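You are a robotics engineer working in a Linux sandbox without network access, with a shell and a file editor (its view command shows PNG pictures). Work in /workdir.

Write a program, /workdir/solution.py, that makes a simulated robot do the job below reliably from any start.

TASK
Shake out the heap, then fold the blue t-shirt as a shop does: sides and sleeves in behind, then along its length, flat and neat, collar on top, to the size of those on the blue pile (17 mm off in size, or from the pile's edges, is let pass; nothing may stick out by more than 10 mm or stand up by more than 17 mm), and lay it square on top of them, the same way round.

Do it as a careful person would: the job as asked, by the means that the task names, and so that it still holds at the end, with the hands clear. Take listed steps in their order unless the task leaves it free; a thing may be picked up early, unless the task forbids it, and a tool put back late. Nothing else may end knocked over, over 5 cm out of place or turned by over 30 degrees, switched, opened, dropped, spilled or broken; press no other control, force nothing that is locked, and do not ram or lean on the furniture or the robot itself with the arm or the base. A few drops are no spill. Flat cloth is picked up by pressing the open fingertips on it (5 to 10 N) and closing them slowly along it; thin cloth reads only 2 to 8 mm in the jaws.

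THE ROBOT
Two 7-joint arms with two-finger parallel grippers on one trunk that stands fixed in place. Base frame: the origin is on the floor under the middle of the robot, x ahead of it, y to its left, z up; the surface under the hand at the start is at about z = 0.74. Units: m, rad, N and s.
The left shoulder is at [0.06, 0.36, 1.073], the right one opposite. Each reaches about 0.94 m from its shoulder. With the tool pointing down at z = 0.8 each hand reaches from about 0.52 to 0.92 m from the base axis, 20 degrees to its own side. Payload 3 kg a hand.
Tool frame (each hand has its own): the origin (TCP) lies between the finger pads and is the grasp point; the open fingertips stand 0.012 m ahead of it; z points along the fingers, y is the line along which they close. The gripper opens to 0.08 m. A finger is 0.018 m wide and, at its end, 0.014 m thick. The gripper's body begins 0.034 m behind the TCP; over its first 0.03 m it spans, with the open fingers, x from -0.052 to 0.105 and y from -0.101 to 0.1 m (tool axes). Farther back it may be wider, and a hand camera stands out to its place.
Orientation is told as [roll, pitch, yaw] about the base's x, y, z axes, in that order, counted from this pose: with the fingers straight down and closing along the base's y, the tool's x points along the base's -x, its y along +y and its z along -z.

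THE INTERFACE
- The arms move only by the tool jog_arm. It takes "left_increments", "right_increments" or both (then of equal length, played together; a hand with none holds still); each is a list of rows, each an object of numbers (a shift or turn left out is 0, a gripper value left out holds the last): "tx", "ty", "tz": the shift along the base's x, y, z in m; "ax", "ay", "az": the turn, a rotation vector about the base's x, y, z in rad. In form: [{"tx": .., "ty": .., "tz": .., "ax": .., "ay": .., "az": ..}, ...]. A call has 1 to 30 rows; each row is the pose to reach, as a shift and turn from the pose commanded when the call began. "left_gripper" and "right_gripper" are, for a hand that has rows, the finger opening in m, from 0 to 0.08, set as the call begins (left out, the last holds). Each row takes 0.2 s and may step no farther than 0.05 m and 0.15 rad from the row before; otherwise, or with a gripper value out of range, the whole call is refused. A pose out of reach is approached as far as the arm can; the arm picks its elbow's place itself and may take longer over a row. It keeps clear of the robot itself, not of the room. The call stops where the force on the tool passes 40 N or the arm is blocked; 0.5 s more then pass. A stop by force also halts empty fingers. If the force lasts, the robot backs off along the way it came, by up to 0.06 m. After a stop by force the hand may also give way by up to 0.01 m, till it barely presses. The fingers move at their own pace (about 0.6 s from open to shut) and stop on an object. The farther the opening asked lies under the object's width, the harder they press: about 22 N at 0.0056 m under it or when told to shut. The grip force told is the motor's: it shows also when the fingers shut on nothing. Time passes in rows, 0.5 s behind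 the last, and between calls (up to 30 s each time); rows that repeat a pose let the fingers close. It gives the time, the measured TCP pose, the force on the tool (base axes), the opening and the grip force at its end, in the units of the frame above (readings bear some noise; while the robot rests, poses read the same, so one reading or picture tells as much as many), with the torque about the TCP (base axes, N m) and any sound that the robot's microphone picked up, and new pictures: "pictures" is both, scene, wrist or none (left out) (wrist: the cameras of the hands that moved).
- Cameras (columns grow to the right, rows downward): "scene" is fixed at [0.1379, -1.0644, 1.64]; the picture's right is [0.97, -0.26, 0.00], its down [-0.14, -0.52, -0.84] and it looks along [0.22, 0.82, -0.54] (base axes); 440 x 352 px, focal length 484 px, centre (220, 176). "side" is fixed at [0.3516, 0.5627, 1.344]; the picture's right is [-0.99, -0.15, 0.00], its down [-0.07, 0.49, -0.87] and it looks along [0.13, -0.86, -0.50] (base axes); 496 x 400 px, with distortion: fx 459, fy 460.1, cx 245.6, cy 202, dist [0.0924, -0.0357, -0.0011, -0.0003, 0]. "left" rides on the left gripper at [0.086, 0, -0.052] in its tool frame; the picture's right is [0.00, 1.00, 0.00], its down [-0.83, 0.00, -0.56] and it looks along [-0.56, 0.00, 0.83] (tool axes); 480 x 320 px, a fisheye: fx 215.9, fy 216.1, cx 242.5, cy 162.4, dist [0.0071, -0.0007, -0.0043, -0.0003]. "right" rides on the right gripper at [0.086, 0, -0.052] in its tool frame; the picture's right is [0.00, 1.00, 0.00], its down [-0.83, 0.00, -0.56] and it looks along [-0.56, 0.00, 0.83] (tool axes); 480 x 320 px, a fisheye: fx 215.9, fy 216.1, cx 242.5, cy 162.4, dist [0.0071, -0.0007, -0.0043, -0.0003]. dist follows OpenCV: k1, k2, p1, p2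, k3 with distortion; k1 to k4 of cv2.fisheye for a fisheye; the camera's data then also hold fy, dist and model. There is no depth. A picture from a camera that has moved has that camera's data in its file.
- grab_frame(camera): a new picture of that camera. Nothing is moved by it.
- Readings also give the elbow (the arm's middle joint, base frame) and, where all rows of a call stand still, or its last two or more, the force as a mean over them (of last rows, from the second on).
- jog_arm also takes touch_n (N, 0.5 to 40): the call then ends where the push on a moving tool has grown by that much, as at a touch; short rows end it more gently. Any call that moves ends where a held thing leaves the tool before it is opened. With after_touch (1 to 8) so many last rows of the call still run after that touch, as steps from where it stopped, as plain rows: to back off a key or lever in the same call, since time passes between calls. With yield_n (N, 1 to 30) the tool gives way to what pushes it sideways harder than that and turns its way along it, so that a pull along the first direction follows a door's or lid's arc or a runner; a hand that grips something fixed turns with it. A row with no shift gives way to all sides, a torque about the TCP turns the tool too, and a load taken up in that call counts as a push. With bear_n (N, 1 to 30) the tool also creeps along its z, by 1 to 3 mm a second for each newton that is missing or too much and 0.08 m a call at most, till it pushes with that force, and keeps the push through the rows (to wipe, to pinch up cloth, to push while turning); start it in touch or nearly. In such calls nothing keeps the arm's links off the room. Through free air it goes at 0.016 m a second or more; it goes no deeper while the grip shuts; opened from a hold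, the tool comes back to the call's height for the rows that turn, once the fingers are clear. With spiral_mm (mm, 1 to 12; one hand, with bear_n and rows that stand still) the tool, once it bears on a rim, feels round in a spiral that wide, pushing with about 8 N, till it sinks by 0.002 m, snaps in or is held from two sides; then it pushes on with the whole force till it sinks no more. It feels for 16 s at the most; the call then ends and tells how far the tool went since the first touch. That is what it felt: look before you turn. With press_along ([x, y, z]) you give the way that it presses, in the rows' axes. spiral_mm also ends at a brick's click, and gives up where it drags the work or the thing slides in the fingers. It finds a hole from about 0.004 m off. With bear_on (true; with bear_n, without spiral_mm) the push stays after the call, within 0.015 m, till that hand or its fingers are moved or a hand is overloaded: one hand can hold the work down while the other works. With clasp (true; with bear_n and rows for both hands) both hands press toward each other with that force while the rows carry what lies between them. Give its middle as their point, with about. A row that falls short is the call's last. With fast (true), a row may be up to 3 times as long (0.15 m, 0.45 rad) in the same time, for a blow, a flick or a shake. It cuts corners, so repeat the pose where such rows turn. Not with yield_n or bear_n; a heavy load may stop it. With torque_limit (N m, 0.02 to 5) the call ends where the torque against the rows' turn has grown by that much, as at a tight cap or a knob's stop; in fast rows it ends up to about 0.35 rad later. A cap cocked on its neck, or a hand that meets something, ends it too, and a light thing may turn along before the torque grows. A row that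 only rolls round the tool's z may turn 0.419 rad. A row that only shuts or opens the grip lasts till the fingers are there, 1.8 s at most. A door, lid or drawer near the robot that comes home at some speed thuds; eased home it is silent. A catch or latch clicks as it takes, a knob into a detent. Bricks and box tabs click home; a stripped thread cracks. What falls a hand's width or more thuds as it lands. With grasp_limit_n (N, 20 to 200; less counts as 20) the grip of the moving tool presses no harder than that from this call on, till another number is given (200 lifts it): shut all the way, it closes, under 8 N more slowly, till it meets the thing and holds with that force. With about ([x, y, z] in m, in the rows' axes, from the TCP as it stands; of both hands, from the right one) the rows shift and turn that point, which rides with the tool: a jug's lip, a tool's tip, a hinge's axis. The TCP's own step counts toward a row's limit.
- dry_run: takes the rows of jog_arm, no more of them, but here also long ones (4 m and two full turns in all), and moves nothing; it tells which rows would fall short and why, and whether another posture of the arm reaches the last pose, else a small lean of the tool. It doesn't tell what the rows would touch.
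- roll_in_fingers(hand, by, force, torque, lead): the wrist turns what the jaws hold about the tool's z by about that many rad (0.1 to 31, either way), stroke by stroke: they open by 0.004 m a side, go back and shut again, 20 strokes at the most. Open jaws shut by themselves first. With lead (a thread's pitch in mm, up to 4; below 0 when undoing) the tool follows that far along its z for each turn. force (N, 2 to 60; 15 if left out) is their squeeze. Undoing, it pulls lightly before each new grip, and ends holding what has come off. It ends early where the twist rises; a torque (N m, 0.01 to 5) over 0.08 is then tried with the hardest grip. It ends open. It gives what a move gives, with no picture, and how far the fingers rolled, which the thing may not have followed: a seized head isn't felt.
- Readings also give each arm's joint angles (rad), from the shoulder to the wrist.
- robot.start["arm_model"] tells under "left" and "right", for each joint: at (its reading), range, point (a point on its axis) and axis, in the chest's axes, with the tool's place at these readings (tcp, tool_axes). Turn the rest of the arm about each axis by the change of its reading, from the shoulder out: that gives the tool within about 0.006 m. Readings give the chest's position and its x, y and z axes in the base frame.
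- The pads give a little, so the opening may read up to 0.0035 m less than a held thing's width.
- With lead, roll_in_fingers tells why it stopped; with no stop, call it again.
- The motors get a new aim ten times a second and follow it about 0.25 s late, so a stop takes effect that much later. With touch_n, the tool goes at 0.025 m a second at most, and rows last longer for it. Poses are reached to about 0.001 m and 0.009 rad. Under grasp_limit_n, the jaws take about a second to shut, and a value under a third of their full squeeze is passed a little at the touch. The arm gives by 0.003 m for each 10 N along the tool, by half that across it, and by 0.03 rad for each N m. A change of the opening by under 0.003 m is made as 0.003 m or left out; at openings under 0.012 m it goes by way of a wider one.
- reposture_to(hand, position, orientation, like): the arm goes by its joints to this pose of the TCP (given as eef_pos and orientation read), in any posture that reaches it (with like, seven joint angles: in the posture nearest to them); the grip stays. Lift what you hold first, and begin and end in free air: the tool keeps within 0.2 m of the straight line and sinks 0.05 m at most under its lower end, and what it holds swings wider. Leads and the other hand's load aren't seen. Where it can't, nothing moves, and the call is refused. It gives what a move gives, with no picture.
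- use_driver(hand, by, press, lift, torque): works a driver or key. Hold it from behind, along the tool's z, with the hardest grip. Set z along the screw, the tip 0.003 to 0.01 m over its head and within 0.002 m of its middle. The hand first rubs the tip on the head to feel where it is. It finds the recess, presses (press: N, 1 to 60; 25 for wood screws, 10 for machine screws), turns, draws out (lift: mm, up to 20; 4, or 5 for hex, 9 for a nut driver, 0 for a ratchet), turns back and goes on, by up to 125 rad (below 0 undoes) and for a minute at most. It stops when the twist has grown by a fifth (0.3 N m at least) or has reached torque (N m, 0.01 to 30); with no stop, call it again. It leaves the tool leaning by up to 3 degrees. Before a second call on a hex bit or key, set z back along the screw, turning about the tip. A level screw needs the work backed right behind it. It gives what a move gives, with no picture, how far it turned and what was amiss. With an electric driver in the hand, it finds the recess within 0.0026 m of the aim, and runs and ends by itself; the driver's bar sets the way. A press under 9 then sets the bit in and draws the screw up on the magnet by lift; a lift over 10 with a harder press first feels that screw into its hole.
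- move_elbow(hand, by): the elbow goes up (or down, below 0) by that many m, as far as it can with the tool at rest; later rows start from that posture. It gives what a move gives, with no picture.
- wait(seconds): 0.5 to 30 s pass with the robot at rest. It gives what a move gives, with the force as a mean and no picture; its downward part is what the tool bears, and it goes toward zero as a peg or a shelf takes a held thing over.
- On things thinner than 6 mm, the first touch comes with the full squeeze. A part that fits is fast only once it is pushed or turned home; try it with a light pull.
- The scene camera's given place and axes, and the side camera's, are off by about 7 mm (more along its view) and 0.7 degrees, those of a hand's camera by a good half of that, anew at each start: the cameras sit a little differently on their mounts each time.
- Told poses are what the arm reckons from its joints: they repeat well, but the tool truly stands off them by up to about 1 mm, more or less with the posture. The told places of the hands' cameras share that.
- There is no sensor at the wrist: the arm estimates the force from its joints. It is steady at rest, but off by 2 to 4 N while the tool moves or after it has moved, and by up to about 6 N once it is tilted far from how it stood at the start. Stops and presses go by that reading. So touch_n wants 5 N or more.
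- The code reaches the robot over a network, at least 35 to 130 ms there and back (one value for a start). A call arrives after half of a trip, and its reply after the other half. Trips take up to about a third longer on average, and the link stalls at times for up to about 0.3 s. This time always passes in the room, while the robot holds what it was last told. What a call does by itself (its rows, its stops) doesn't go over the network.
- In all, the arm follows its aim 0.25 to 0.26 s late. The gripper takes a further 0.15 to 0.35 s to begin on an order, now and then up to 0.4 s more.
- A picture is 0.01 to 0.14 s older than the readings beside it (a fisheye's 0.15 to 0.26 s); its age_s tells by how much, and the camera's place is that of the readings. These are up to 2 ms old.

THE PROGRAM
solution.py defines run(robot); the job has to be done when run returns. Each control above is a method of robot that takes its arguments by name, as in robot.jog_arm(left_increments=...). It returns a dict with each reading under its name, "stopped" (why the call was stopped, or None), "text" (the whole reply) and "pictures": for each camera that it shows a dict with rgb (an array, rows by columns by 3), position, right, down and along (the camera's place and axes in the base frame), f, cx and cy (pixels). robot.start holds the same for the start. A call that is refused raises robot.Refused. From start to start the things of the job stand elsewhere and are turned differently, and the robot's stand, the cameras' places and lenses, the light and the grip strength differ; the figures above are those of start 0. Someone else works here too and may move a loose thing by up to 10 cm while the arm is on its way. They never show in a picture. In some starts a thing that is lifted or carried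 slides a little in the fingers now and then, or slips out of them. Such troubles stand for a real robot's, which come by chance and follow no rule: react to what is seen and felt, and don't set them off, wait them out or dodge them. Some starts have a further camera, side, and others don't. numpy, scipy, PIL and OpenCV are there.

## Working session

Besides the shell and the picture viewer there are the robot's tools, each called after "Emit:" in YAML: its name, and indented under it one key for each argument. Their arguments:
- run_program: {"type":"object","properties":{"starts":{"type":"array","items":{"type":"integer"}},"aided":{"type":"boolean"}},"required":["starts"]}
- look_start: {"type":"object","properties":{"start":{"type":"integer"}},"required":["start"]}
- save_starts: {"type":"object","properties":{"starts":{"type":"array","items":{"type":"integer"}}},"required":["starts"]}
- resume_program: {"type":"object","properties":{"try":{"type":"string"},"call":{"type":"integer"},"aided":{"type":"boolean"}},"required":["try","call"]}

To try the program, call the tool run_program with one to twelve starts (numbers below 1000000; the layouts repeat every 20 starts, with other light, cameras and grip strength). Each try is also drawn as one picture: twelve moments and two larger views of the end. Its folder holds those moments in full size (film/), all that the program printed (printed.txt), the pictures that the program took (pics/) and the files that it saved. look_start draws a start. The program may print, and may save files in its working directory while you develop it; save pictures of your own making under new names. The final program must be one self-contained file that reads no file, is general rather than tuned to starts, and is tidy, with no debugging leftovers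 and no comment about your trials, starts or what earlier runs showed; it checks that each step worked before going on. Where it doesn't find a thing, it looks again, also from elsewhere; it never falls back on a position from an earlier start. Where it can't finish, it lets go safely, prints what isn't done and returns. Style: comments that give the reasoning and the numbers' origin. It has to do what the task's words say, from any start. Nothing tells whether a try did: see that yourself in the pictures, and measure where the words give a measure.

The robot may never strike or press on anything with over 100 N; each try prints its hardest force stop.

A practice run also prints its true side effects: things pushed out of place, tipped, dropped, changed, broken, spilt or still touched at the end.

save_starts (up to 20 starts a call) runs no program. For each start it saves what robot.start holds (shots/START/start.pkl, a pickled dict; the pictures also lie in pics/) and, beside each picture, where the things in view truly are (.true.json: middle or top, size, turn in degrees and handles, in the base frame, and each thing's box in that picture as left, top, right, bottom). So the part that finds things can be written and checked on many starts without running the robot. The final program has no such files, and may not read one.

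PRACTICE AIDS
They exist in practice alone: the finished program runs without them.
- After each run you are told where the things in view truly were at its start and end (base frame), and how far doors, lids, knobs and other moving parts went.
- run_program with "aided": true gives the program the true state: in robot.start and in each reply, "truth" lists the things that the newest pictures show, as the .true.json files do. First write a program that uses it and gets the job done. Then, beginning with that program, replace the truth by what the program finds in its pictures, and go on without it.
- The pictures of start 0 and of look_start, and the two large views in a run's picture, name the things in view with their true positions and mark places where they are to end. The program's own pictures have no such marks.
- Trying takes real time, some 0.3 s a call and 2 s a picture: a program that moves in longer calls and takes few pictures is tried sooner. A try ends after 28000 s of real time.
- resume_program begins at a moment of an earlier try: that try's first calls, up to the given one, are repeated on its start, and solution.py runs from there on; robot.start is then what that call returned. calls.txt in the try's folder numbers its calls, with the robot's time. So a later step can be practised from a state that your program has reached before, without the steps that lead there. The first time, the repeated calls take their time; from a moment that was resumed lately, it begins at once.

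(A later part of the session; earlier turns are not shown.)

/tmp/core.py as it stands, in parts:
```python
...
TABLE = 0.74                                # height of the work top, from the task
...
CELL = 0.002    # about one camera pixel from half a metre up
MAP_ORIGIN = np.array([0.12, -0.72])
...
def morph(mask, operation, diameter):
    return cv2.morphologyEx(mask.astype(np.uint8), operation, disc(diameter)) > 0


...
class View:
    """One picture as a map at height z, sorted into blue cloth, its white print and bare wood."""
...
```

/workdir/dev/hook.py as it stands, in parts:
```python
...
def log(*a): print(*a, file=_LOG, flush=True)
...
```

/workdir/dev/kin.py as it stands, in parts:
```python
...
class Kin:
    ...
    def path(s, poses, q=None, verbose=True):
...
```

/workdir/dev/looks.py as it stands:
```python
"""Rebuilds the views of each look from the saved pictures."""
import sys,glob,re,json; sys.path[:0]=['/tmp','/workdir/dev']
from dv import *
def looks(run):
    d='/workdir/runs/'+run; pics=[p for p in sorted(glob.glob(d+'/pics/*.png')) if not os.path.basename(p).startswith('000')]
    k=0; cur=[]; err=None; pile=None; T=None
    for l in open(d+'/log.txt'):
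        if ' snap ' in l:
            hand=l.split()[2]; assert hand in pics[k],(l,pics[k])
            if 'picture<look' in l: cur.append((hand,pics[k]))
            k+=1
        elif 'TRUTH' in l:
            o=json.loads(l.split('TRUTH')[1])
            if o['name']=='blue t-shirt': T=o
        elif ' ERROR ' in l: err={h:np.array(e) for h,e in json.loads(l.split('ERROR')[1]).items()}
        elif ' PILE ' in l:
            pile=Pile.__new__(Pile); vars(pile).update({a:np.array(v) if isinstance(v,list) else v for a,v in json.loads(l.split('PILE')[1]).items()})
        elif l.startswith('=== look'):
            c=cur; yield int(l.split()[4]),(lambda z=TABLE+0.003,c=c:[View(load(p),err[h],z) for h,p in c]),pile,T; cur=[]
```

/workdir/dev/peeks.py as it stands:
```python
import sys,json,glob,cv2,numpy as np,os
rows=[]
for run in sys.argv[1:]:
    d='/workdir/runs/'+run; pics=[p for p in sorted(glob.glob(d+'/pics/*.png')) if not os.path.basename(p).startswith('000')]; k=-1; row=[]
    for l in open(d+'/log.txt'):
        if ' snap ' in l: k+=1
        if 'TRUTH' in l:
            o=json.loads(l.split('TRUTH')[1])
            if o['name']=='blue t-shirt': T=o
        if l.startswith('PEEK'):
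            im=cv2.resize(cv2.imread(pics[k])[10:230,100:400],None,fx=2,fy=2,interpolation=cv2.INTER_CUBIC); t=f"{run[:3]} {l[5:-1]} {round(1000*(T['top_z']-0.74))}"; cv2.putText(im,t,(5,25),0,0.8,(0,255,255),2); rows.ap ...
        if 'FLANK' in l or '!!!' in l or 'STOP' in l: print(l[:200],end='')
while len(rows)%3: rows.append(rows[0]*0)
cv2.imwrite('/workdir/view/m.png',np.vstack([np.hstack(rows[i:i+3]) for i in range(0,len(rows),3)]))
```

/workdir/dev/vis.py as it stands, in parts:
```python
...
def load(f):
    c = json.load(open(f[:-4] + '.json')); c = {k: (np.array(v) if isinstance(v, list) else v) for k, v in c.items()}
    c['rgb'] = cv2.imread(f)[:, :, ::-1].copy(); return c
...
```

```bash
cd /workdir; python3 dev/peeks.py 033_start21; grep -E "OVER|STRIP|PACKET|FOLD |ONPILE|EMBLEM" runs/033_start21/log.txt | cut -c1-170; grep -E '^\[[0-9]+\] (bear_down|pat)' runs/033_start21/log.txt | cut -c1-200
```

```text
    FLANK 1 [77, 80, 81, 81, 82, 82, 83, 85, 88, 90, 93, 93, 92, 82]
    FLANK -1 [159, 158, 156, 155, 157, 160, 160, 161, 210, 226, 247, 237, 190, 128]
    FLANK 1 [69, 73, 76, 79, 82, 84, 86, 87, 90, 91, 92, 92, 91, 82]
    FLANK -1 [92, 95, 98, 106, 117, 129, 138, 147, 209, 236, 243, 212, 169, 123]
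    FLANK 1 [70, 74, 77, 79, 82, 84, 85, 87, 90, 90, 92, 92, 90, 83]
    FLANK -1 [89, 94, 98, 105, 117, 128, 138, 147, 193, 223, 223, 191, 162, 118]
    FLANK 1 [72, 75, 77, 80, 84, 85, 86, 88, 90, 91, 92, 92, 90, 83]
    FLANK -1 [83, 82, 83, 83, 85, 84, 84, 83, 80, 78, 82, 83, 83, 84]
033 strip 38 [[0.468, 0.083, 0.754], [0.462, 0.0, 0.761]]
033 laid 76 [[0.482, -0.298, 0.795], [0.448, -0.308, 0.79]]
033 laid 76 [[0.482, -0.298, 0.795], [0.448, -0.308, 0.79]]
033 row -0.09 75 [[0.482, -0.298, 0.795], [0.448, -0.308, 0.79]]
033 row -0.05 75 [[0.482, -0.298, 0.795], [0.448, -0.308, 0.79]]
033 row -0.01 74 [[0.482, -0.298, 0.795], [0.448, -0.308, 0.79]]
033 row 0.03 71 [[0.482, -0.298, 0.794], [0.448, -0.308, 0.79]]
033 row 0.07 72 [[0.482, -0.298, 0.794], [0.447, -0.308, 0.79]]
033 patted 72 [[0.482, -0.298, 0.794], [0.447, -0.308, 0.79]]
033 patted 72 [[0.482, -0.298, 0.794], [0.447, -0.308, 0.79]]
    OVER tip [-151, -4] home [-151, -4] line 95 end [-45, 18] yaw off 0
    OVER tip [-227, 294] home [-245, 325] line 96 end [35, 338] yaw off -30
    STRIP [797, 65] [159, 159, 162, 165, 168, 170, 170, 170, 171, 170, 170, 169, 173, 175, 175, 174, 174]
    PACKET [-90, 90, -2, 224]
    FOLD [603, 44] 5.7 width 178 at v [5, 195]
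    EMBLEM 0 [3, -31] [2, -32]
    EMBLEM 0.02 [10, -34] [2, -32]
    ONPILE [-87, 99, -113, 108]
    EMBLEM 0.02 [14, -36] [2, -32]
    ONPILE [-83, 103, -119, 108]
[5] bear_down  t=274.2 real=90 R[0.455, 0.082, 0.765, -0.028, -0.002, 0.0] w=0.0 F=[0.0, 1.5, -0.1] 
[6] bear_down  t=275.6 real=106 R[0.455, 0.082, 0.758, -0.03, 0.0, 0.0] w=0.0 F=[0.0, 0.7, 2.1] 
[17] bear_down<pinch<fold_over  t=287.1 real=153 L[0.788, 0.178, 0.76, -0.023, 0.003, -0.003] w=0.0304 F=[-0.4, -1.6, 0.9] 
[18] bear_down<pinch<fold_over  t=288.6 real=161 L[0.788, 0.178, 0.755, -0.023, 0.005, -0.003] w=0.0304 F=[-1.9, -0.8, 6.8] 
[24] bear_down<fold_over<fold_side  t=303.4 real=228 L[0.774, 0.082, 0.76, -0.012, 0.007, -0.004] w=0.0 F=[-2.1, 0.3, 2.6] 
[25] bear_down<fold_over<fold_side  t=304.8 real=236 L[0.774, 0.081, 0.759, -0.012, 0.009, -0.004] w=0.0 F=[-2.4, 0.5, 4.4] 
[36] bear_down<push_in<fold_side  t=316.1 real=260 L[0.492, 0.242, 0.758, 1.354, -0.001, -0.005] w=0.0252 F=[-2.2, 0.5, 1.8] 
[37] bear_down<push_in<fold_side  t=317.4 real=266 L[0.493, 0.242, 0.756, 1.354, 0.001, -0.003] w=0.0252 F=[-0.5, -0.4, 2.6] 
[48] bear_down<pinch<fold_over  t=329.9 real=302 L[0.492, 0.249, 0.759, -0.475, -0.356, 0.179] w=0.0298 F=[-0.7, 0.5, 0.5] 
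[49] bear_down<pinch<fold_over  t=331.2 real=308 L[0.492, 0.25, 0.757, -0.477, -0.352, 0.178] w=0.0296 F=[-0.7, -1.7, 7.6] 
[55] bear_down<fold_over<fold_side  t=346.0 real=373 L[0.462, 0.008, 0.771, -0.473, -0.003, -0.001] w=0.0 F=[-1.0, 0.8, 1.7] 
[56] bear_down<fold_over<fold_side  t=347.4 real=380 L[0.462, 0.008, 0.766, -0.473, -0.001, -0.002] w=0.0 F=[-1.0, -2.0, 1.7] 
[70] bear_down<pat<fold_length  t=362.7 real=418 L[0.701, 0.132, 0.764, -1.487, 0.006, -0.103] w=0.06 F=[-1.6, -0.8, 0.3] R[0.713, -0.017, 0.764, 1.654, -0.008, 0.098] w=0.0596 F=[0.5, 0.5, 1.7] 
[71] bear_down<pat<fold_length  t=364.1 real=426 L[0.702, 0.131, 0.758, -1.487, 0.009, -0.103] w=0.06 F=[-1.8, 1.6, 1.9] R[0.713, -0.017, 0.758, 1.653, -0.008, 0.1] w=0.0596 F=[0.9, 1.3, 3.4] 
[72] pat<fold_length  t=366.0 real=432 L[0.552, 0.12, 0.796, -1.497, 0.01, -0.105] w=0.06 F=[-2.0, 0.5, 2.1] R[0.563, -0.029, 0.796, 1.654, -0.006, 0.098] w=0.0596 F=[0.3, 1.3, 0.7] 
[73] bear_down<pat<fold_length  t=367.0 real=435 L[0.552, 0.12, 0.764, -1.487, 0.003, -0.098] w=0.06 F=[-0.9, 0.8, 1.2] R[0.564, -0.03, 0.764, 1.644, -0.007, 0.098] w=0.0596 F=[0.7, 0.7, -0.1] 
[74] bear_down<pat<fold_length  t=368.4 real=442 L[0.552, 0.12, 0.759, -1.487, 0.005, -0.098] w=0.06 F=[-1.5, -0.7, 0.9] R[0.564, -0.028, 0.757, 1.644, -0.007, 0.098] w=0.0596 F=[-1.5, -0.7, 5.4] 
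[75] pat<fold_length  t=369.6 real=446 L[0.552, 0.12, 0.797, -1.494, 0.008, -0.098] w=0.06 F=[-1.1, 0.1, 1.5] R[0.564, -0.029, 0.794, 1.653, -0.01, 0.098] w=0.0596 F=[0.3, 1.1, 0.1] 
[78] bear_down<pinch<fold_length  t=373.5 real=452 L[0.407, 0.108, 0.764, -1.485, 0.005, -0.096] w=0.04 F=[-2.5, -1.9, 2.4] R[0.419, -0.041, 0.764, 1.653, -0.01, 0.1] w=0.0396 F=[0.7, 0.7, 1.0] 
[79] bear_down<pinch<fold_length  t=374.9 real=460 L[0.408, 0.108, 0.759, -1.487, 0.006, -0.096] w=0.04 F=[-1.4, -0.3, 2.2] R[0.419, -0.04, 0.757, 1.653, -0.006, 0.101] w=0.0396 F=[1.1, 0.9, 2.9] 
[94] bear_down<pinch<stack  t=400.1 real=576 L[0.612, 0.12, 0.766, -1.473, 0.007, -0.096] w=0.0396 F=[-1.6, 0.7, 0.6] R[0.627, -0.03, 0.767, 1.675, -0.011, 0.104] w=0.0396 F=[0.3, 0.0, 1.1] 
[95] bear_down<pinch<stack  t=401.5 real=588 L[0.612, 0.119, 0.761, -1.471, 0.013, -0.097] w=0.0396 F=[-1.8, -0.5, 4.9] R[0.627, -0.029, 0.762, 1.675, -0.009, 0.107] w=0.0396 F=[0.3, 0.5, 3.8] 
[113] bear_down<pat  t=435.3 real=806 R[0.369, -0.374, 0.814, 0.012, -0.002, -0.007] w=0.0796 F=[-0.1, 0.1, 0.3] 
[114] bear_down<pat  t=436.7 real=821 R[0.369, -0.374, 0.807, 0.012, -0.002, -0.007] w=0.0796 F=[1.0, 0.5, 1.9] 
[115] pat  t=438.7 real=834 R[0.369, -0.33, 0.846, 0.009, 0.002, 0.0] w=0.0796 F=[1.0, -0.5, 0.1] 
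[116] bear_down<pat  t=440.0 real=843 R[0.369, -0.329, 0.813, 0.01, -0.002, 0.005] w=0.0796 F=[1.3, -0.5, 0.8] 
[117] bear_down<pat  t=441.4 real=858 R[0.369, -0.328, 0.808, 0.01, -0.002, 0.007] w=0.0796 F=[0.5, 0.2, 1.6] 
[118] pat  t=443.6 real=870 R[0.369, -0.329, 0.846, 0.009, -0.002, -0.002] w=0.0796 F=[0.3, 1.3, 0.4] 
[122] bear_down<pat  t=447.3 real=882 R[0.41, -0.374, 0.813, 0.009, 0.002, -0.004] w=0.0796 F=[0.5, -0.2, 1.2] 
[123] bear_down<pat  t=448.7 real=897 R[0.41, -0.374, 0.809, 0.009, 0.002, -0.002] w=0.0796 F=[0.3, 0.7, 1.5] 
[124] pat  t=450.9 real=908 R[0.408, -0.33, 0.847, 0.007, 0.002, -0.004] w=0.0796 F=[0.7, 0.7, 0.2] 
[125] bear_down<pat  t=452.4 real=918 R[0.409, -0.328, 0.814, 0.009, -0.001, 0.005] w=0.0796 F=[0.6, 1.2, -0.3] 
[126] bear_down<pat  t=453.8 real=934 R[0.409, -0.328, 0.808, 0.009, -0.0, 0.007] w=0.0796 F=[1.0, 0.6, 2.3] 
[127] pat  t=455.6 real=946 R[0.408, -0.328, 0.846, 0.008, -0.005, 0.002] w=0.0796 F=[0.0, 0.9, -0.7] 
[131] bear_down<pat  t=459.2 real=955 R[0.45, -0.373, 0.814, 0.012, -0.002, -0.005] w=0.0796 F=[0.5, 0.9, 1.2] 
[132] bear_down<pat  t=460.6 real=969 R[0.451, -0.374, 0.809, 0.012, -0.002, -0.002] w=0.0796 F=[-0.2, 0.1, 2.0] 
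[133] pat  t=462.1 real=979 R[0.448, -0.329, 0.846, 0.002, 0.004, -0.004] w=0.0796 F=[0.0, 0.5, 0.4] 
[134] bear_down<pat  t=462.9 real=982 R[0.45, -0.328, 0.814, 0.014, -0.0, 0.002] w=0.0796 F=[0.2, 0.2, -0.2] 
[135] bear_down<pat  t=464.3 real=996 R[0.45, -0.328, 0.806, 0.014, -0.0, 0.002] w=0.0796 F=[1.6, 0.2, 2.3] 
[136] pat  t=465.6 real=1006 R[0.45, -0.328, 0.846, 0.005, -0.002, -0.002] w=0.0796 F=[1.0, 0.2, 0.6] 
[140] bear_down<pat  t=469.6 real=1016 R[0.49, -0.373, 0.813, 0.01, -0.004, -0.003] w=0.0796 F=[1.7, -0.1, 1.1] 
[141] bear_down<pat  t=471.0 real=1028 R[0.49, -0.374, 0.807, 0.009, -0.002, -0.0] w=0.0796 F=[0.3, 0.0, 3.2] 
[142] pat  t=472.4 real=1038 R[0.489, -0.328, 0.845, 0.009, 0.005, -0.007] w=0.0796 F=[0.7, 0.0, 0.4] 
[143] bear_down<pat  t=473.3 real=1041 R[0.49, -0.328, 0.814, 0.009, -0.002, -0.002] w=0.0796 F=[1.1, 0.1, 0.7] 
[144] bear_down<pat  t=474.8 real=1050 R[0.489, -0.328, 0.808, 0.009, -0.002, -0.0] w=0.0796 F=[-0.3, 0.4, 2.4] 
[145] pat  t=475.9 real=1055 R[0.489, -0.327, 0.847, 0.009, -0.002, -0.0] w=0.0796 F=[-0.1, 1.6, 0.4] 
[149] bear_down<pat  t=479.6 real=1062 R[0.529, -0.374, 0.813, 0.009, -0.004, -0.002] w=0.0796 F=[0.1, 1.5, 0.9] 
[150] bear_down<pat  t=481.0 real=1071 R[0.529, -0.374, 0.808, 0.009, -0.002, -0.0] w=0.0796 F=[1.4, 1.2, 0.9] 
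[151] pat  t=482.4 real=1078 R[0.529, -0.328, 0.846, 0.007, 0.005, 0.003] w=0.0796 F=[0.8, 0.4, 0.1] 
[152] bear_down<pat  t=483.3 real=1082 R[0.53, -0.328, 0.814, 0.009, -0.002, -0.0] w=0.0796 F=[0.5, -0.1, 0.2] 
[153] bear_down<pat  t=484.7 real=1091 R[0.53, -0.328, 0.805, 0.009, -0.002, -0.002] w=0.0796 F=[-0.3, -0.4, 1.5] 
[154] pat  t=485.9 real=1100 R[0.529, -0.327, 0.846, 0.007, -0.002, -0.002] w=0.0796 F=[-1.0, 0.5, 0.7] 
```

```bash
cd /workdir; python3 - <<'E'
import cv2,glob,numpy as np,os
d='runs/033_start21'; pics=[p for p in sorted(glob.glob(d+'/pics/*.png')) if not os.path.basename(p).startswith('000')]; k=-1; out=[]
for l in open(d+'/log.txt'):
    if ' snap ' in l: k+=1
    if l.startswith('PEEK') and 'row' not in l: out.append(cv2.resize(cv2.imread(pics[k])[0:230,90:390],None,fx=2.1,fy=2.1,interpolation=cv2.INTER_CUBIC))
m=np.load(sorted(glob.glob(d+'/map_*.npz'))[-1])['im'][200:380,290:470][::-1,::-1]
out=[out[0],out[1],out[2],cv2.resize(m,out[0].shape[1::-1]),out[3],out[4]]
cv2.imwrite('view/m.png',np.vstack([np.hstack(out[:3]),np.hstack(out[3:])]))
E
```

```text
(no output)
```

View /workdir/view/m.png

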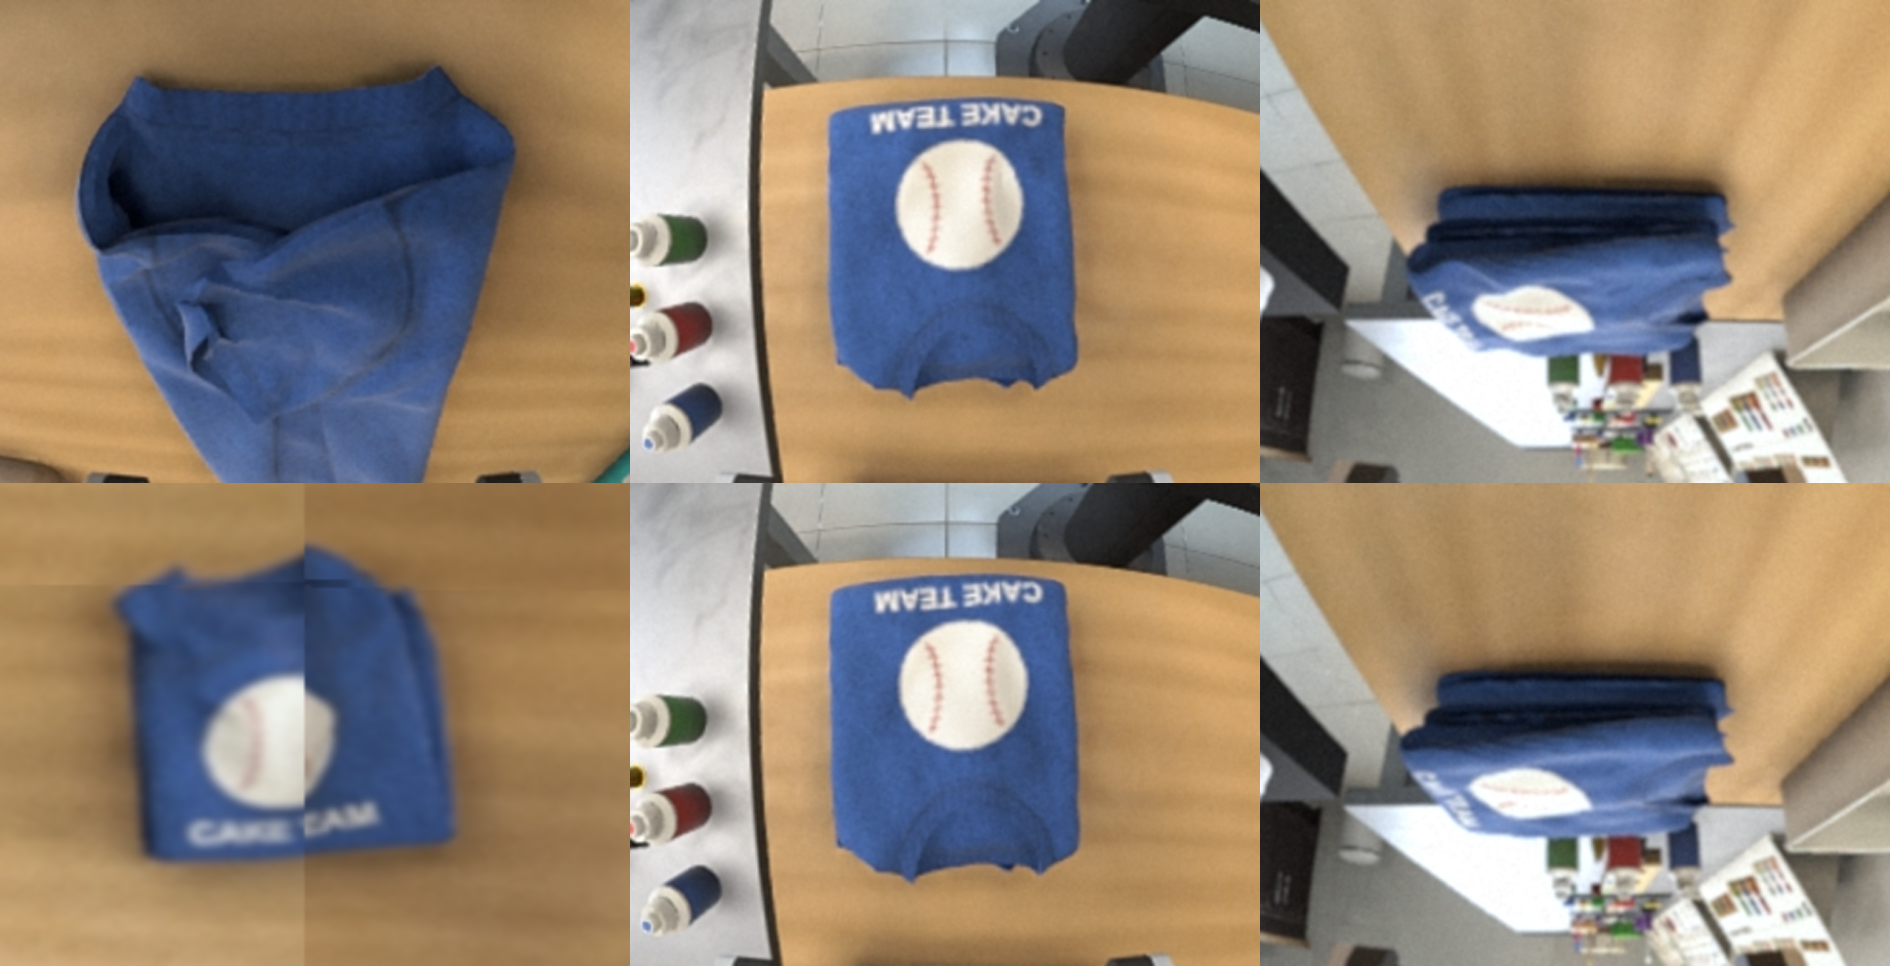

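```bash
cd /workdir; grep -E '^\[(6[0-9]|7[0-9]|8[0-9]|9[0-9]|10[0-5])\] |TRUTH \{"name": "blue' runs/033_start21/log.txt | awk '/^\[6[0-9]\]/{p=1} p' | cut -c1-290 | sed -e 's/F=\[[^]]*\]//g' -e 's/"name": "blue t-shirt", //' | head -60; cat dev/raw.py
```

```text
[60] go<look<track  t=353.4 real=401 L[0.596, 0.344, 1.143, 0.002, -0.316, -0.001] w=0.08  R[0.596, -0.256, 1.144, -0.009, -0.318, 0.003] w=0.0796  
[61] snap left picture<look<track
   TRUTH {"centre": [0.574, 0.046, 0.748], "corners": [[0.382, 0.119, 0.746], [0.381, -0.029, 0.747], [0.809, -0.004, 0.753], [0.8, 0.147, 0.753]], "top_z": 0.778, "own_corners": [[0.785, 0.082, 0.761], [0.759, 0.029, 0.765], [0.468, 0.083, 0.754], [0.462, 0.0, 0.76
[62] snap right picture<look<track
   TRUTH {"centre": [0.574, 0.046, 0.748], "corners": [[0.382, 0.119, 0.746], [0.381, -0.029, 0.747], [0.809, -0.004, 0.753], [0.8, 0.147, 0.753]], "top_z": 0.778, "own_corners": [[0.785, 0.082, 0.761], [0.759, 0.029, 0.765], [0.468, 0.083, 0.754], [0.462, 0.0, 0.76
[63] go<look<track  t=355.2 real=405 L[0.616, 0.266, 1.169, -0.002, 0.007, -0.002] w=0.08  R[0.616, -0.175, 1.168, 0.0, 0.007, 0.002] w=0.0796  
[64] snap left picture<look<track
   TRUTH {"centre": [0.574, 0.046, 0.748], "corners": [[0.382, 0.119, 0.746], [0.381, -0.029, 0.747], [0.809, -0.004, 0.753], [0.8, 0.147, 0.753]], "top_z": 0.778, "own_corners": [[0.785, 0.082, 0.761], [0.759, 0.029, 0.765], [0.468, 0.083, 0.754], [0.462, 0.0, 0.76
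[65] snap right picture<look<track
   TRUTH {"centre": [0.574, 0.046, 0.748], "corners": [[0.382, 0.119, 0.746], [0.381, -0.029, 0.747], [0.809, -0.004, 0.753], [0.8, 0.147, 0.753]], "top_z": 0.778, "own_corners": [[0.785, 0.082, 0.761], [0.759, 0.029, 0.765], [0.468, 0.083, 0.754], [0.462, 0.0, 0.76
[66] go<peek  t=357.7 real=409 R[0.426, 0.05, 0.872, 0.006, 0.253, -0.005] w=0.0796  
[67] snap right picture<peek
   TRUTH {"centre": [0.574, 0.046, 0.748], "corners": [[0.382, 0.119, 0.746], [0.381, -0.029, 0.747], [0.809, -0.004, 0.753], [0.8, 0.147, 0.753]], "top_z": 0.778, "own_corners": [[0.785, 0.082, 0.761], [0.759, 0.029, 0.765], [0.468, 0.083, 0.754], [0.462, 0.0, 0.76
[68] rise<go<approach  t=358.7 real=411 R[0.426, 0.05, 0.93, 0.004, 0.253, -0.003] w=0.0796  
[69] go<approach<pat  t=360.9 real=414 L[0.702, 0.133, 0.929, -1.489, 0.013, -0.097] w=0.06  R[0.713, -0.017, 0.93, 1.648, -0.008, 0.108] w=0.0596  
[70] bear_down<pat<fold_length  t=362.7 real=418 L[0.701, 0.132, 0.764, -1.487, 0.006, -0.103] w=0.06  R[0.713, -0.017, 0.764, 1.654, -0.008, 0.098] w=0.0596  
[71] bear_down<pat<fold_length  t=364.1 real=426 L[0.702, 0.131, 0.758, -1.487, 0.009, -0.103] w=0.06  R[0.713, -0.017, 0.758, 1.653, -0.008, 0.1] w=0.0596  
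[72] pat<fold_length  t=366.0 real=432 L[0.552, 0.12, 0.796, -1.497, 0.01, -0.105] w=0.06  R[0.563, -0.029, 0.796, 1.654, -0.006, 0.098] w=0.0596  
[73] bear_down<pat<fold_length  t=367.0 real=435 L[0.552, 0.12, 0.764, -1.487, 0.003, -0.098] w=0.06  R[0.564, -0.03, 0.764, 1.644, -0.007, 0.098] w=0.0596  
[74] bear_down<pat<fold_length  t=368.4 real=442 L[0.552, 0.12, 0.759, -1.487, 0.005, -0.098] w=0.06  R[0.564, -0.028, 0.757, 1.644, -0.007, 0.098] w=0.0596  
[75] pat<fold_length  t=369.6 real=446 L[0.552, 0.12, 0.797, -1.494, 0.008, -0.098] w=0.06  R[0.564, -0.029, 0.794, 1.653, -0.01, 0.098] w=0.0596  
[76] rise<go<approach  t=370.7 real=447 L[0.551, 0.12, 0.93, -1.494, 0.008, -0.098] w=0.06  R[0.564, -0.029, 0.93, 1.653, -0.008, 0.098] w=0.0596  
[77] go<approach<pinch  t=371.9 real=449 L[0.408, 0.108, 0.93, -1.494, 0.012, -0.099] w=0.04  R[0.419, -0.041, 0.931, 1.653, -0.006, 0.101] w=0.0396  
[78] bear_down<pinch<fold_length  t=373.5 real=452 L[0.407, 0.108, 0.764, -1.485, 0.005, -0.096] w=0.04  R[0.419, -0.041, 0.764, 1.653, -0.01, 0.1] w=0.0396  
[79] bear_down<pinch<fold_length  t=374.9 real=460 L[0.408, 0.108, 0.759, -1.487, 0.006, -0.096] w=0.04  R[0.419, -0.04, 0.757, 1.653, -0.006, 0.101] w=0.0396  
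[80] pinch<fold_length  t=380.5 real=496 L[0.408, 0.108, 0.757, -1.485, 0.01, -0.097] w=0.0036  R[0.42, -0.039, 0.757, 1.644, -0.01, 0.103] w=0.004  
[81] arc<fold_length  t=384.4 real=527 L[0.752, 0.135, 0.778, -1.491, 0.014, -0.239] w=0.0028  R[0.763, -0.013, 0.777, 1.653, -0.006, 0.243] w=0.004  
[82] release<fold_length  t=385.6 real=537 L[0.752, 0.135, 0.778, -1.49, 0.016, -0.238] w=0.0298  R[0.763, -0.013, 0.777, 1.653, -0.006, 0.241] w=0.0298  
[83] release<fold_length  t=387.6 real=549 L[0.771, 0.137, 0.847, -1.491, 0.014, -0.239] w=0.0298  R[0.782, -0.011, 0.847, 1.655, 0.064, 0.276] w=0.0298  
[84] rise<go<look  t=388.4 real=553 L[0.771, 0.138, 0.929, -1.49, 0.012, -0.237] w=0.0298  R[0.783, -0.011, 0.929, 1.652, 0.06, 0.275] w=0.0298  
[85] go<look<inspect_packet  t=390.6 real=557 L[0.596, 0.204, 1.146, -0.004, -0.307, -0.001] w=0.0796  R[0.596, -0.115, 1.146, 0.0, -0.311, -0.003] w=0.0796  
[86] snap left picture<look<inspect_packet
   TRUTH {"centre": [0.698, 0.057, 0.755], "corners": [[0.598, 0.134, 0.754], [0.613, -0.041, 0.75], [0.797, -0.017, 0.749], [0.792, 0.145, 0.746]], "top_z": 0.785, "own_corners": [[0.781, 0.069, 0.752], [0.749, 0.029, 0.753], [0.72, 0.105, 0.756], [0.69, 0.102, 0.7
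[87] snap right picture<look<inspect_packet
   TRUTH {"centre": [0.698, 0.057, 0.755], "corners": [[0.598, 0.134, 0.754], [0.613, -0.041, 0.75], [0.797, -0.017, 0.749], [0.792, 0.145, 0.746]], "top_z": 0.785, "own_corners": [[0.781, 0.069, 0.752], [0.749, 0.029, 0.753], [0.72, 0.105, 0.756], [0.69, 0.102, 0.7
[88] go<look<inspect_packet  t=392.5 real=561 L[0.616, 0.265, 1.168, 0.002, 0.002, 0.003] w=0.0796  R[0.616, -0.174, 1.169, 0.005, 0.005, 0.002] w=0.0796  
[89] snap left picture<look<inspect_packet
   TRUTH {"centre": [0.698, 0.057, 0.755], "corners": [[0.598, 0.134, 0.754], [0.613, -0.041, 0.75], [0.797, -0.017, 0.749], [0.792, 0.145, 0.746]], "top_z": 0.785, "own_corners": [[0.781, 0.069, 0.752], [0.749, 0.029, 0.753], [0.72, 0.105, 0.756], [0.69, 0.102, 0.7
[90] snap right picture<look<inspect_packet
   TRUTH {"centre": [0.698, 0.057, 0.755], "corners": [[0.598, 0.134, 0.754], [0.613, -0.041, 0.75], [0.797, -0.017, 0.749], [0.792, 0.145, 0.746]], "top_z": 0.785, "own_corners": [[0.781, 0.069, 0.752], [0.749, 0.029, 0.753], [0.72, 0.105, 0.756], [0.69, 0.102, 0.7
[91] go<measure_pile<stack  t=395.3 real=566 L[0.451, 0.419, 1.08, -0.003, 0.004, -0.002] w=0.0796  R[0.517, -0.35, 0.998, -0.0, -0.389, 0.002] w=0.0796  
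[92] snap right picture<measure_pile<stack
   TRUTH {"centre": [0.698, 0.057, 0.755], "corners": [[0.598, 0.134, 0.754], [0.613, -0.041, 0.75], [0.797, -0.017, 0.749], [0.792, 0.145, 0.746]], "top_z": 0.785, "own_corners": [[0.781, 0.069, 0.752], [0.749, 0.029, 0.753], [0.72, 0.105, 0.756], [0.69, 0.102, 0.7
[93] go<approach<pinch  t=398.4 real=570 L[0.612, 0.121, 0.931, -1.473, 0.014, -0.098] w=0.0396  R[0.627, -0.029, 0.93, 1.667, -0.007, 0.094] w=0.0396  
[94] bear_down<pinch<stack  t=400.1 real=576 L[0.612, 0.12, 0.766, -1.473, 0.007, -0.096] w=0.0396  R[0.627, -0.03, 0.767, 1.675, -0.011, 0.104] w=0.0396  
[95] bear_down<pinch<stack  t=401.5 real=588 L[0.612, 0.119, 0.761, -1.471, 0.013, -0.097] w=0.0396  R[0.627, -0.029, 0.762, 1.675, -0.009, 0.107] w=0.0396  
[96] pinch<stack  t=404.0 real=617 L[0.613, 0.119, 0.762, -1.472, 0.01, -0.104] w=0.0068  R[0.628, -0.029, 0.761, 1.676, -0.004, 0.106] w=0.0068  
[97] carry<stack  t=408.2 real=664 L[0.781, 0.136, 1.058, -1.466, 0.023, -0.236] w=0.0066  R[0.796, -0.012, 1.057, 1.669, 0.196, 0.343] w=0.0064  
[98] carry<stack  t=413.2 real=707 L[0.594, -0.276, 1.023, -1.558, 0.116, -0.379] w=0.0066  R[0.594, -0.424, 1.023, 1.58, 0.005, 0.239] w=0.0064  
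[99] snap right picture<emblem_on_pile<stack
   TRUTH {"centre": [0.601, -0.344, 0.935], "corners": [[0.585, -0.423, 0.988], [0.632, -0.417, 0.886], [0.654, -0.264, 0.855], [0.592, -0.261, 1.013]], "top_z": 1.042, "own_corners": [[0.602, -0.332, 0.834], [0.594, -0.365, 0.857], [0.614, -0.296, 0.905], [0.592, -
[100] carry<stack  t=417.4 real=758 L[0.368, -0.278, 0.813, -1.567, 0.003, -0.237] w=0.0066  R[0.369, -0.426, 0.813, 1.58, -0.009, 0.237] w=0.0064  
[101] release<stack  t=418.6 real=770 L[0.368, -0.278, 0.813, -1.567, 0.003, -0.237] w=0.0296  R[0.369, -0.426, 0.813, 1.58, -0.009, 0.237] w=0.0304  
[102] release<stack  t=420.0 real=779 L[0.368, -0.278, 0.883, -1.567, 0.003, -0.237] w=0.0296  R[0.369, -0.426, 0.883, 1.579, -0.009, 0.235] w=0.0304  
[103] rise<go<inspect_stack  t=421.5 real=781 L[0.369, -0.278, 0.928, -1.567, 0.003, -0.237] w=0.0296  R[0.369, -0.426, 0.929, 1.58, -0.009, 0.237] w=0.0304  
[104] go<inspect_stack  t=424.7 real=784 L[0.449, 0.42, 1.082, -0.0, 0.0, 0.002] w=0.08  R[0.519, -0.351, 1.04, 0.0, -0.389, -0.002] w=0.0796  
[105] snap right picture<emblem_on_pile<inspect_stack
   TRUTH {"centre": [0.446, -0.346, 0.795], "corners": [[0.351, -0.262, 0.797], [0.355, -0.435, 0.794], [0.54, -0.432, 0.794], [0.542, -0.249, 0.792]], "top_z": 0.816, "own_corners": [[0.538, -0.338, 0.798], [0.511, -0.371, 0.795], [0.482, -0.298, 0.795], [0.448, -0
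   TRUTH {"centre": [0.446, -0.346, 0.795], "corners": [[0.351, -0.262, 0.797], [0.355, -0.435, 0.794], [0.54, -0.432, 0.794], [0.542, -0.249, 0.792]], "top_z": 0.816, "own_corners": [[0.538, -0.338, 0.798], [0.511, -0.371, 0.795], [0.482, -0.298, 0.795], [0.448, -0
   TRUTH {"centre": [0.446, -0.346, 0.795], "corners": [[0.351, -0.262, 0.797], [0.355, -0.435, 0.794], [0.54, -0.432, 0.794], [0.542, -0.249, 0.792]], "top_z": 0.816, "own_corners": [[0.538, -0.338, 0.798], [0.511, -0.371, 0.795], [0.482, -0.298, 0.795], [0.448, -0
# raw.py run_start x0 x1 y0 y1 z file... : ortho views of single pictures
import sys; sys.path[:0]=['/tmp','/workdir/dev']
from vis import *
T=[]
xr=tuple(map(float,sys.argv[1:3])); yr=tuple(map(float,sys.argv[3:5])); z=float(sys.argv[5])
for f in sys.argv[6:]:
    d,n=f.split(':'); c=load(f'/workdir/runs/{d}/pics/{n}.png'); im=ortho(c,z,xr,yr,res=(yr[1]-yr[0])/480); im=(255*(im/255)**0.75).astype(np.uint8); cv2.putText(im,f,(30,30),0,0.5,(0,0,0)); T.append(im)
n=4
while len(T)%n and len(T)>n: T.append(T[0]*0)
cv2.imwrite('/workdir/view/m.png',np.vstack([np.hstack(T[i:i+n]) for i in range(0,len(T),n)]))
```

```bash
cd /workdir/dev; cat > /tmp/t.py <<'E'
from looks import *
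d='/workdir/runs/033_start21'; pics=[p for p in sorted(glob.glob(d+'/pics/*.png')) if not os.path.basename(p).startswith('000')]; k=-1; out=[]
S=json.load(open('states.json'))['21']; last=''
for l in open(d+'/log.txt'):
    if ' snap ' in l:
        k+=1
        if 'right' in l and ('inspect_stack' in l or 'measure_pile' in l or 'views' in l):
            c=load(pics[k]); V=View(c,np.array(S['error']['right']),TABLE)
            w=morph(V.wood,cv2.MORPH_OPEN,0.01); r=lambda x:int((x-MAP_ORIGIN[0])/CELL); q=lambda y:int((y-MAP_ORIGIN[1])/CELL)
            b=(V.colour[...,2]-V.colour[...,0])/(V.colour[...,2]+V.colour[...,0])
            side=-b[r(0.36):r(0.56),q(-0.56):q(-0.48)].mean(0); front=-b[r(0.27):r(0.33),q(-0.22):q(-0.15)].mean(1)
            print(l.strip(),json.load(open(pics[k][:-3]+'json')).get('age_s'),np.round(c['position'],4),np.round(c['along'],4),'side',round(2*np.clip(side/side[-5:].mean(),0,1).sum(),1),'front',round(2*np.clip(front/front[-3:].mean(),0,1).sum(),1)); print('    ',last[:150])
    elif l.startswith('['): last=l.strip()
E
PYTHONPATH=. python3 /tmp/t.py; cat /workdir/runs/033_start21/pics/$(ls /workdir/runs/033_start21/pics | grep json | tail -1)
```

```text
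{"position": [0.4605, -0.0198, 0.929], "right": [1.0, -0.0053, 0.0056], "down": [-0.0071, -0.3108, 0.9504], "along": [-0.0033, -0.9504, -0.3109], "f": 215.9, "cx": 242.5, "cy": 162.4, "fy": 216.1, "dist": [0.0071, -0.0007, -0.0043, -0.0003], "model": "fisheye", "age_s": 0.244}Traceback (most recent call last):
  File "/tmp/t.py", line 1, in <module>
    from looks import *
  File "/workdir/dev/looks.py", line 3, in <module>
    from dv import *
  File "/workdir/dev/dv.py", line 2, in <module>
    from core import *; from vis import load; from mont import mont
    ^^^^^^^^^^^^^^^^^^
  File "/tmp/core.py", line 12, in <module>
    import cv2
ModuleNotFoundError: No module named 'cv2'
```

```bash
cd /workdir/dev; cp /tmp/t.py t_tmp.py; python3 t_tmp.py
```

```text
[92] snap right picture<measure_pile<stack 0.198 [ 0.4567 -0.3497  1.0793] [ 0.2069  0.     -0.9784] side 42.9 front 28.4
     [91] go<measure_pile<stack  t=395.3 real=566 L[0.451, 0.419, 1.08, -0.003, 0.004, -0.002] w=0.0796 F=[-1.2, -0.4, 1.6] R[0.517, -0.35, 0.998, -0.0, -0
[105] snap right picture<emblem_on_pile<inspect_stack 0.179 [ 0.4587 -0.3506  1.1202] [ 0.2059 -0.0022 -0.9786] side 43.0 front 29.5
     [104] go<inspect_stack  t=424.7 real=784 L[0.449, 0.42, 1.082, -0.0, 0.0, 0.002] w=0.08 F=[-1.7, -0.4, 1.1] R[0.519, -0.351, 1.04, 0.0, -0.389, -0.002
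[107] snap right picture<views 0.179 [ 0.4786 -0.3508  1.0994] [ 0.203  -0.0031 -0.9792] side 42.2 front 30.0
     [106] go<views  t=425.9 real=788 L[0.449, 0.42, 1.08, -0.0, -0.002, 0.002] w=0.08 F=[-0.4, 1.2, 0.3] R[0.539, -0.352, 1.018, -0.001, -0.394, 0.0] w=0.
[158] snap right picture<emblem_on_pile<inspect_stack 0.173 [ 0.4576 -0.3497  1.1199] [ 0.2078  0.     -0.9782] side 42.1 front 31.7
     [157] go<inspect_stack  t=488.2 real=1106 L[0.45, 0.421, 1.079, 0.004, 0.0, 0.0] w=0.08 F=[-1.4, -1.3, 0.8] R[0.518, -0.351, 1.038, 0.005, -0.389, 0.0
[160] snap right picture<views 0.193 [ 0.4793 -0.3503  1.1017] [ 0.195  -0.0032 -0.9808] side 42.2 front 30.9
     [159] go<views  t=489.4 real=1109 L[0.45, 0.42, 1.081, 0.004, 0.002, 0.0] w=0.08 F=[-3.3, -0.1, 0.3] R[0.539, -0.351, 1.019, -0.003, -0.401, 0.001] w=
```

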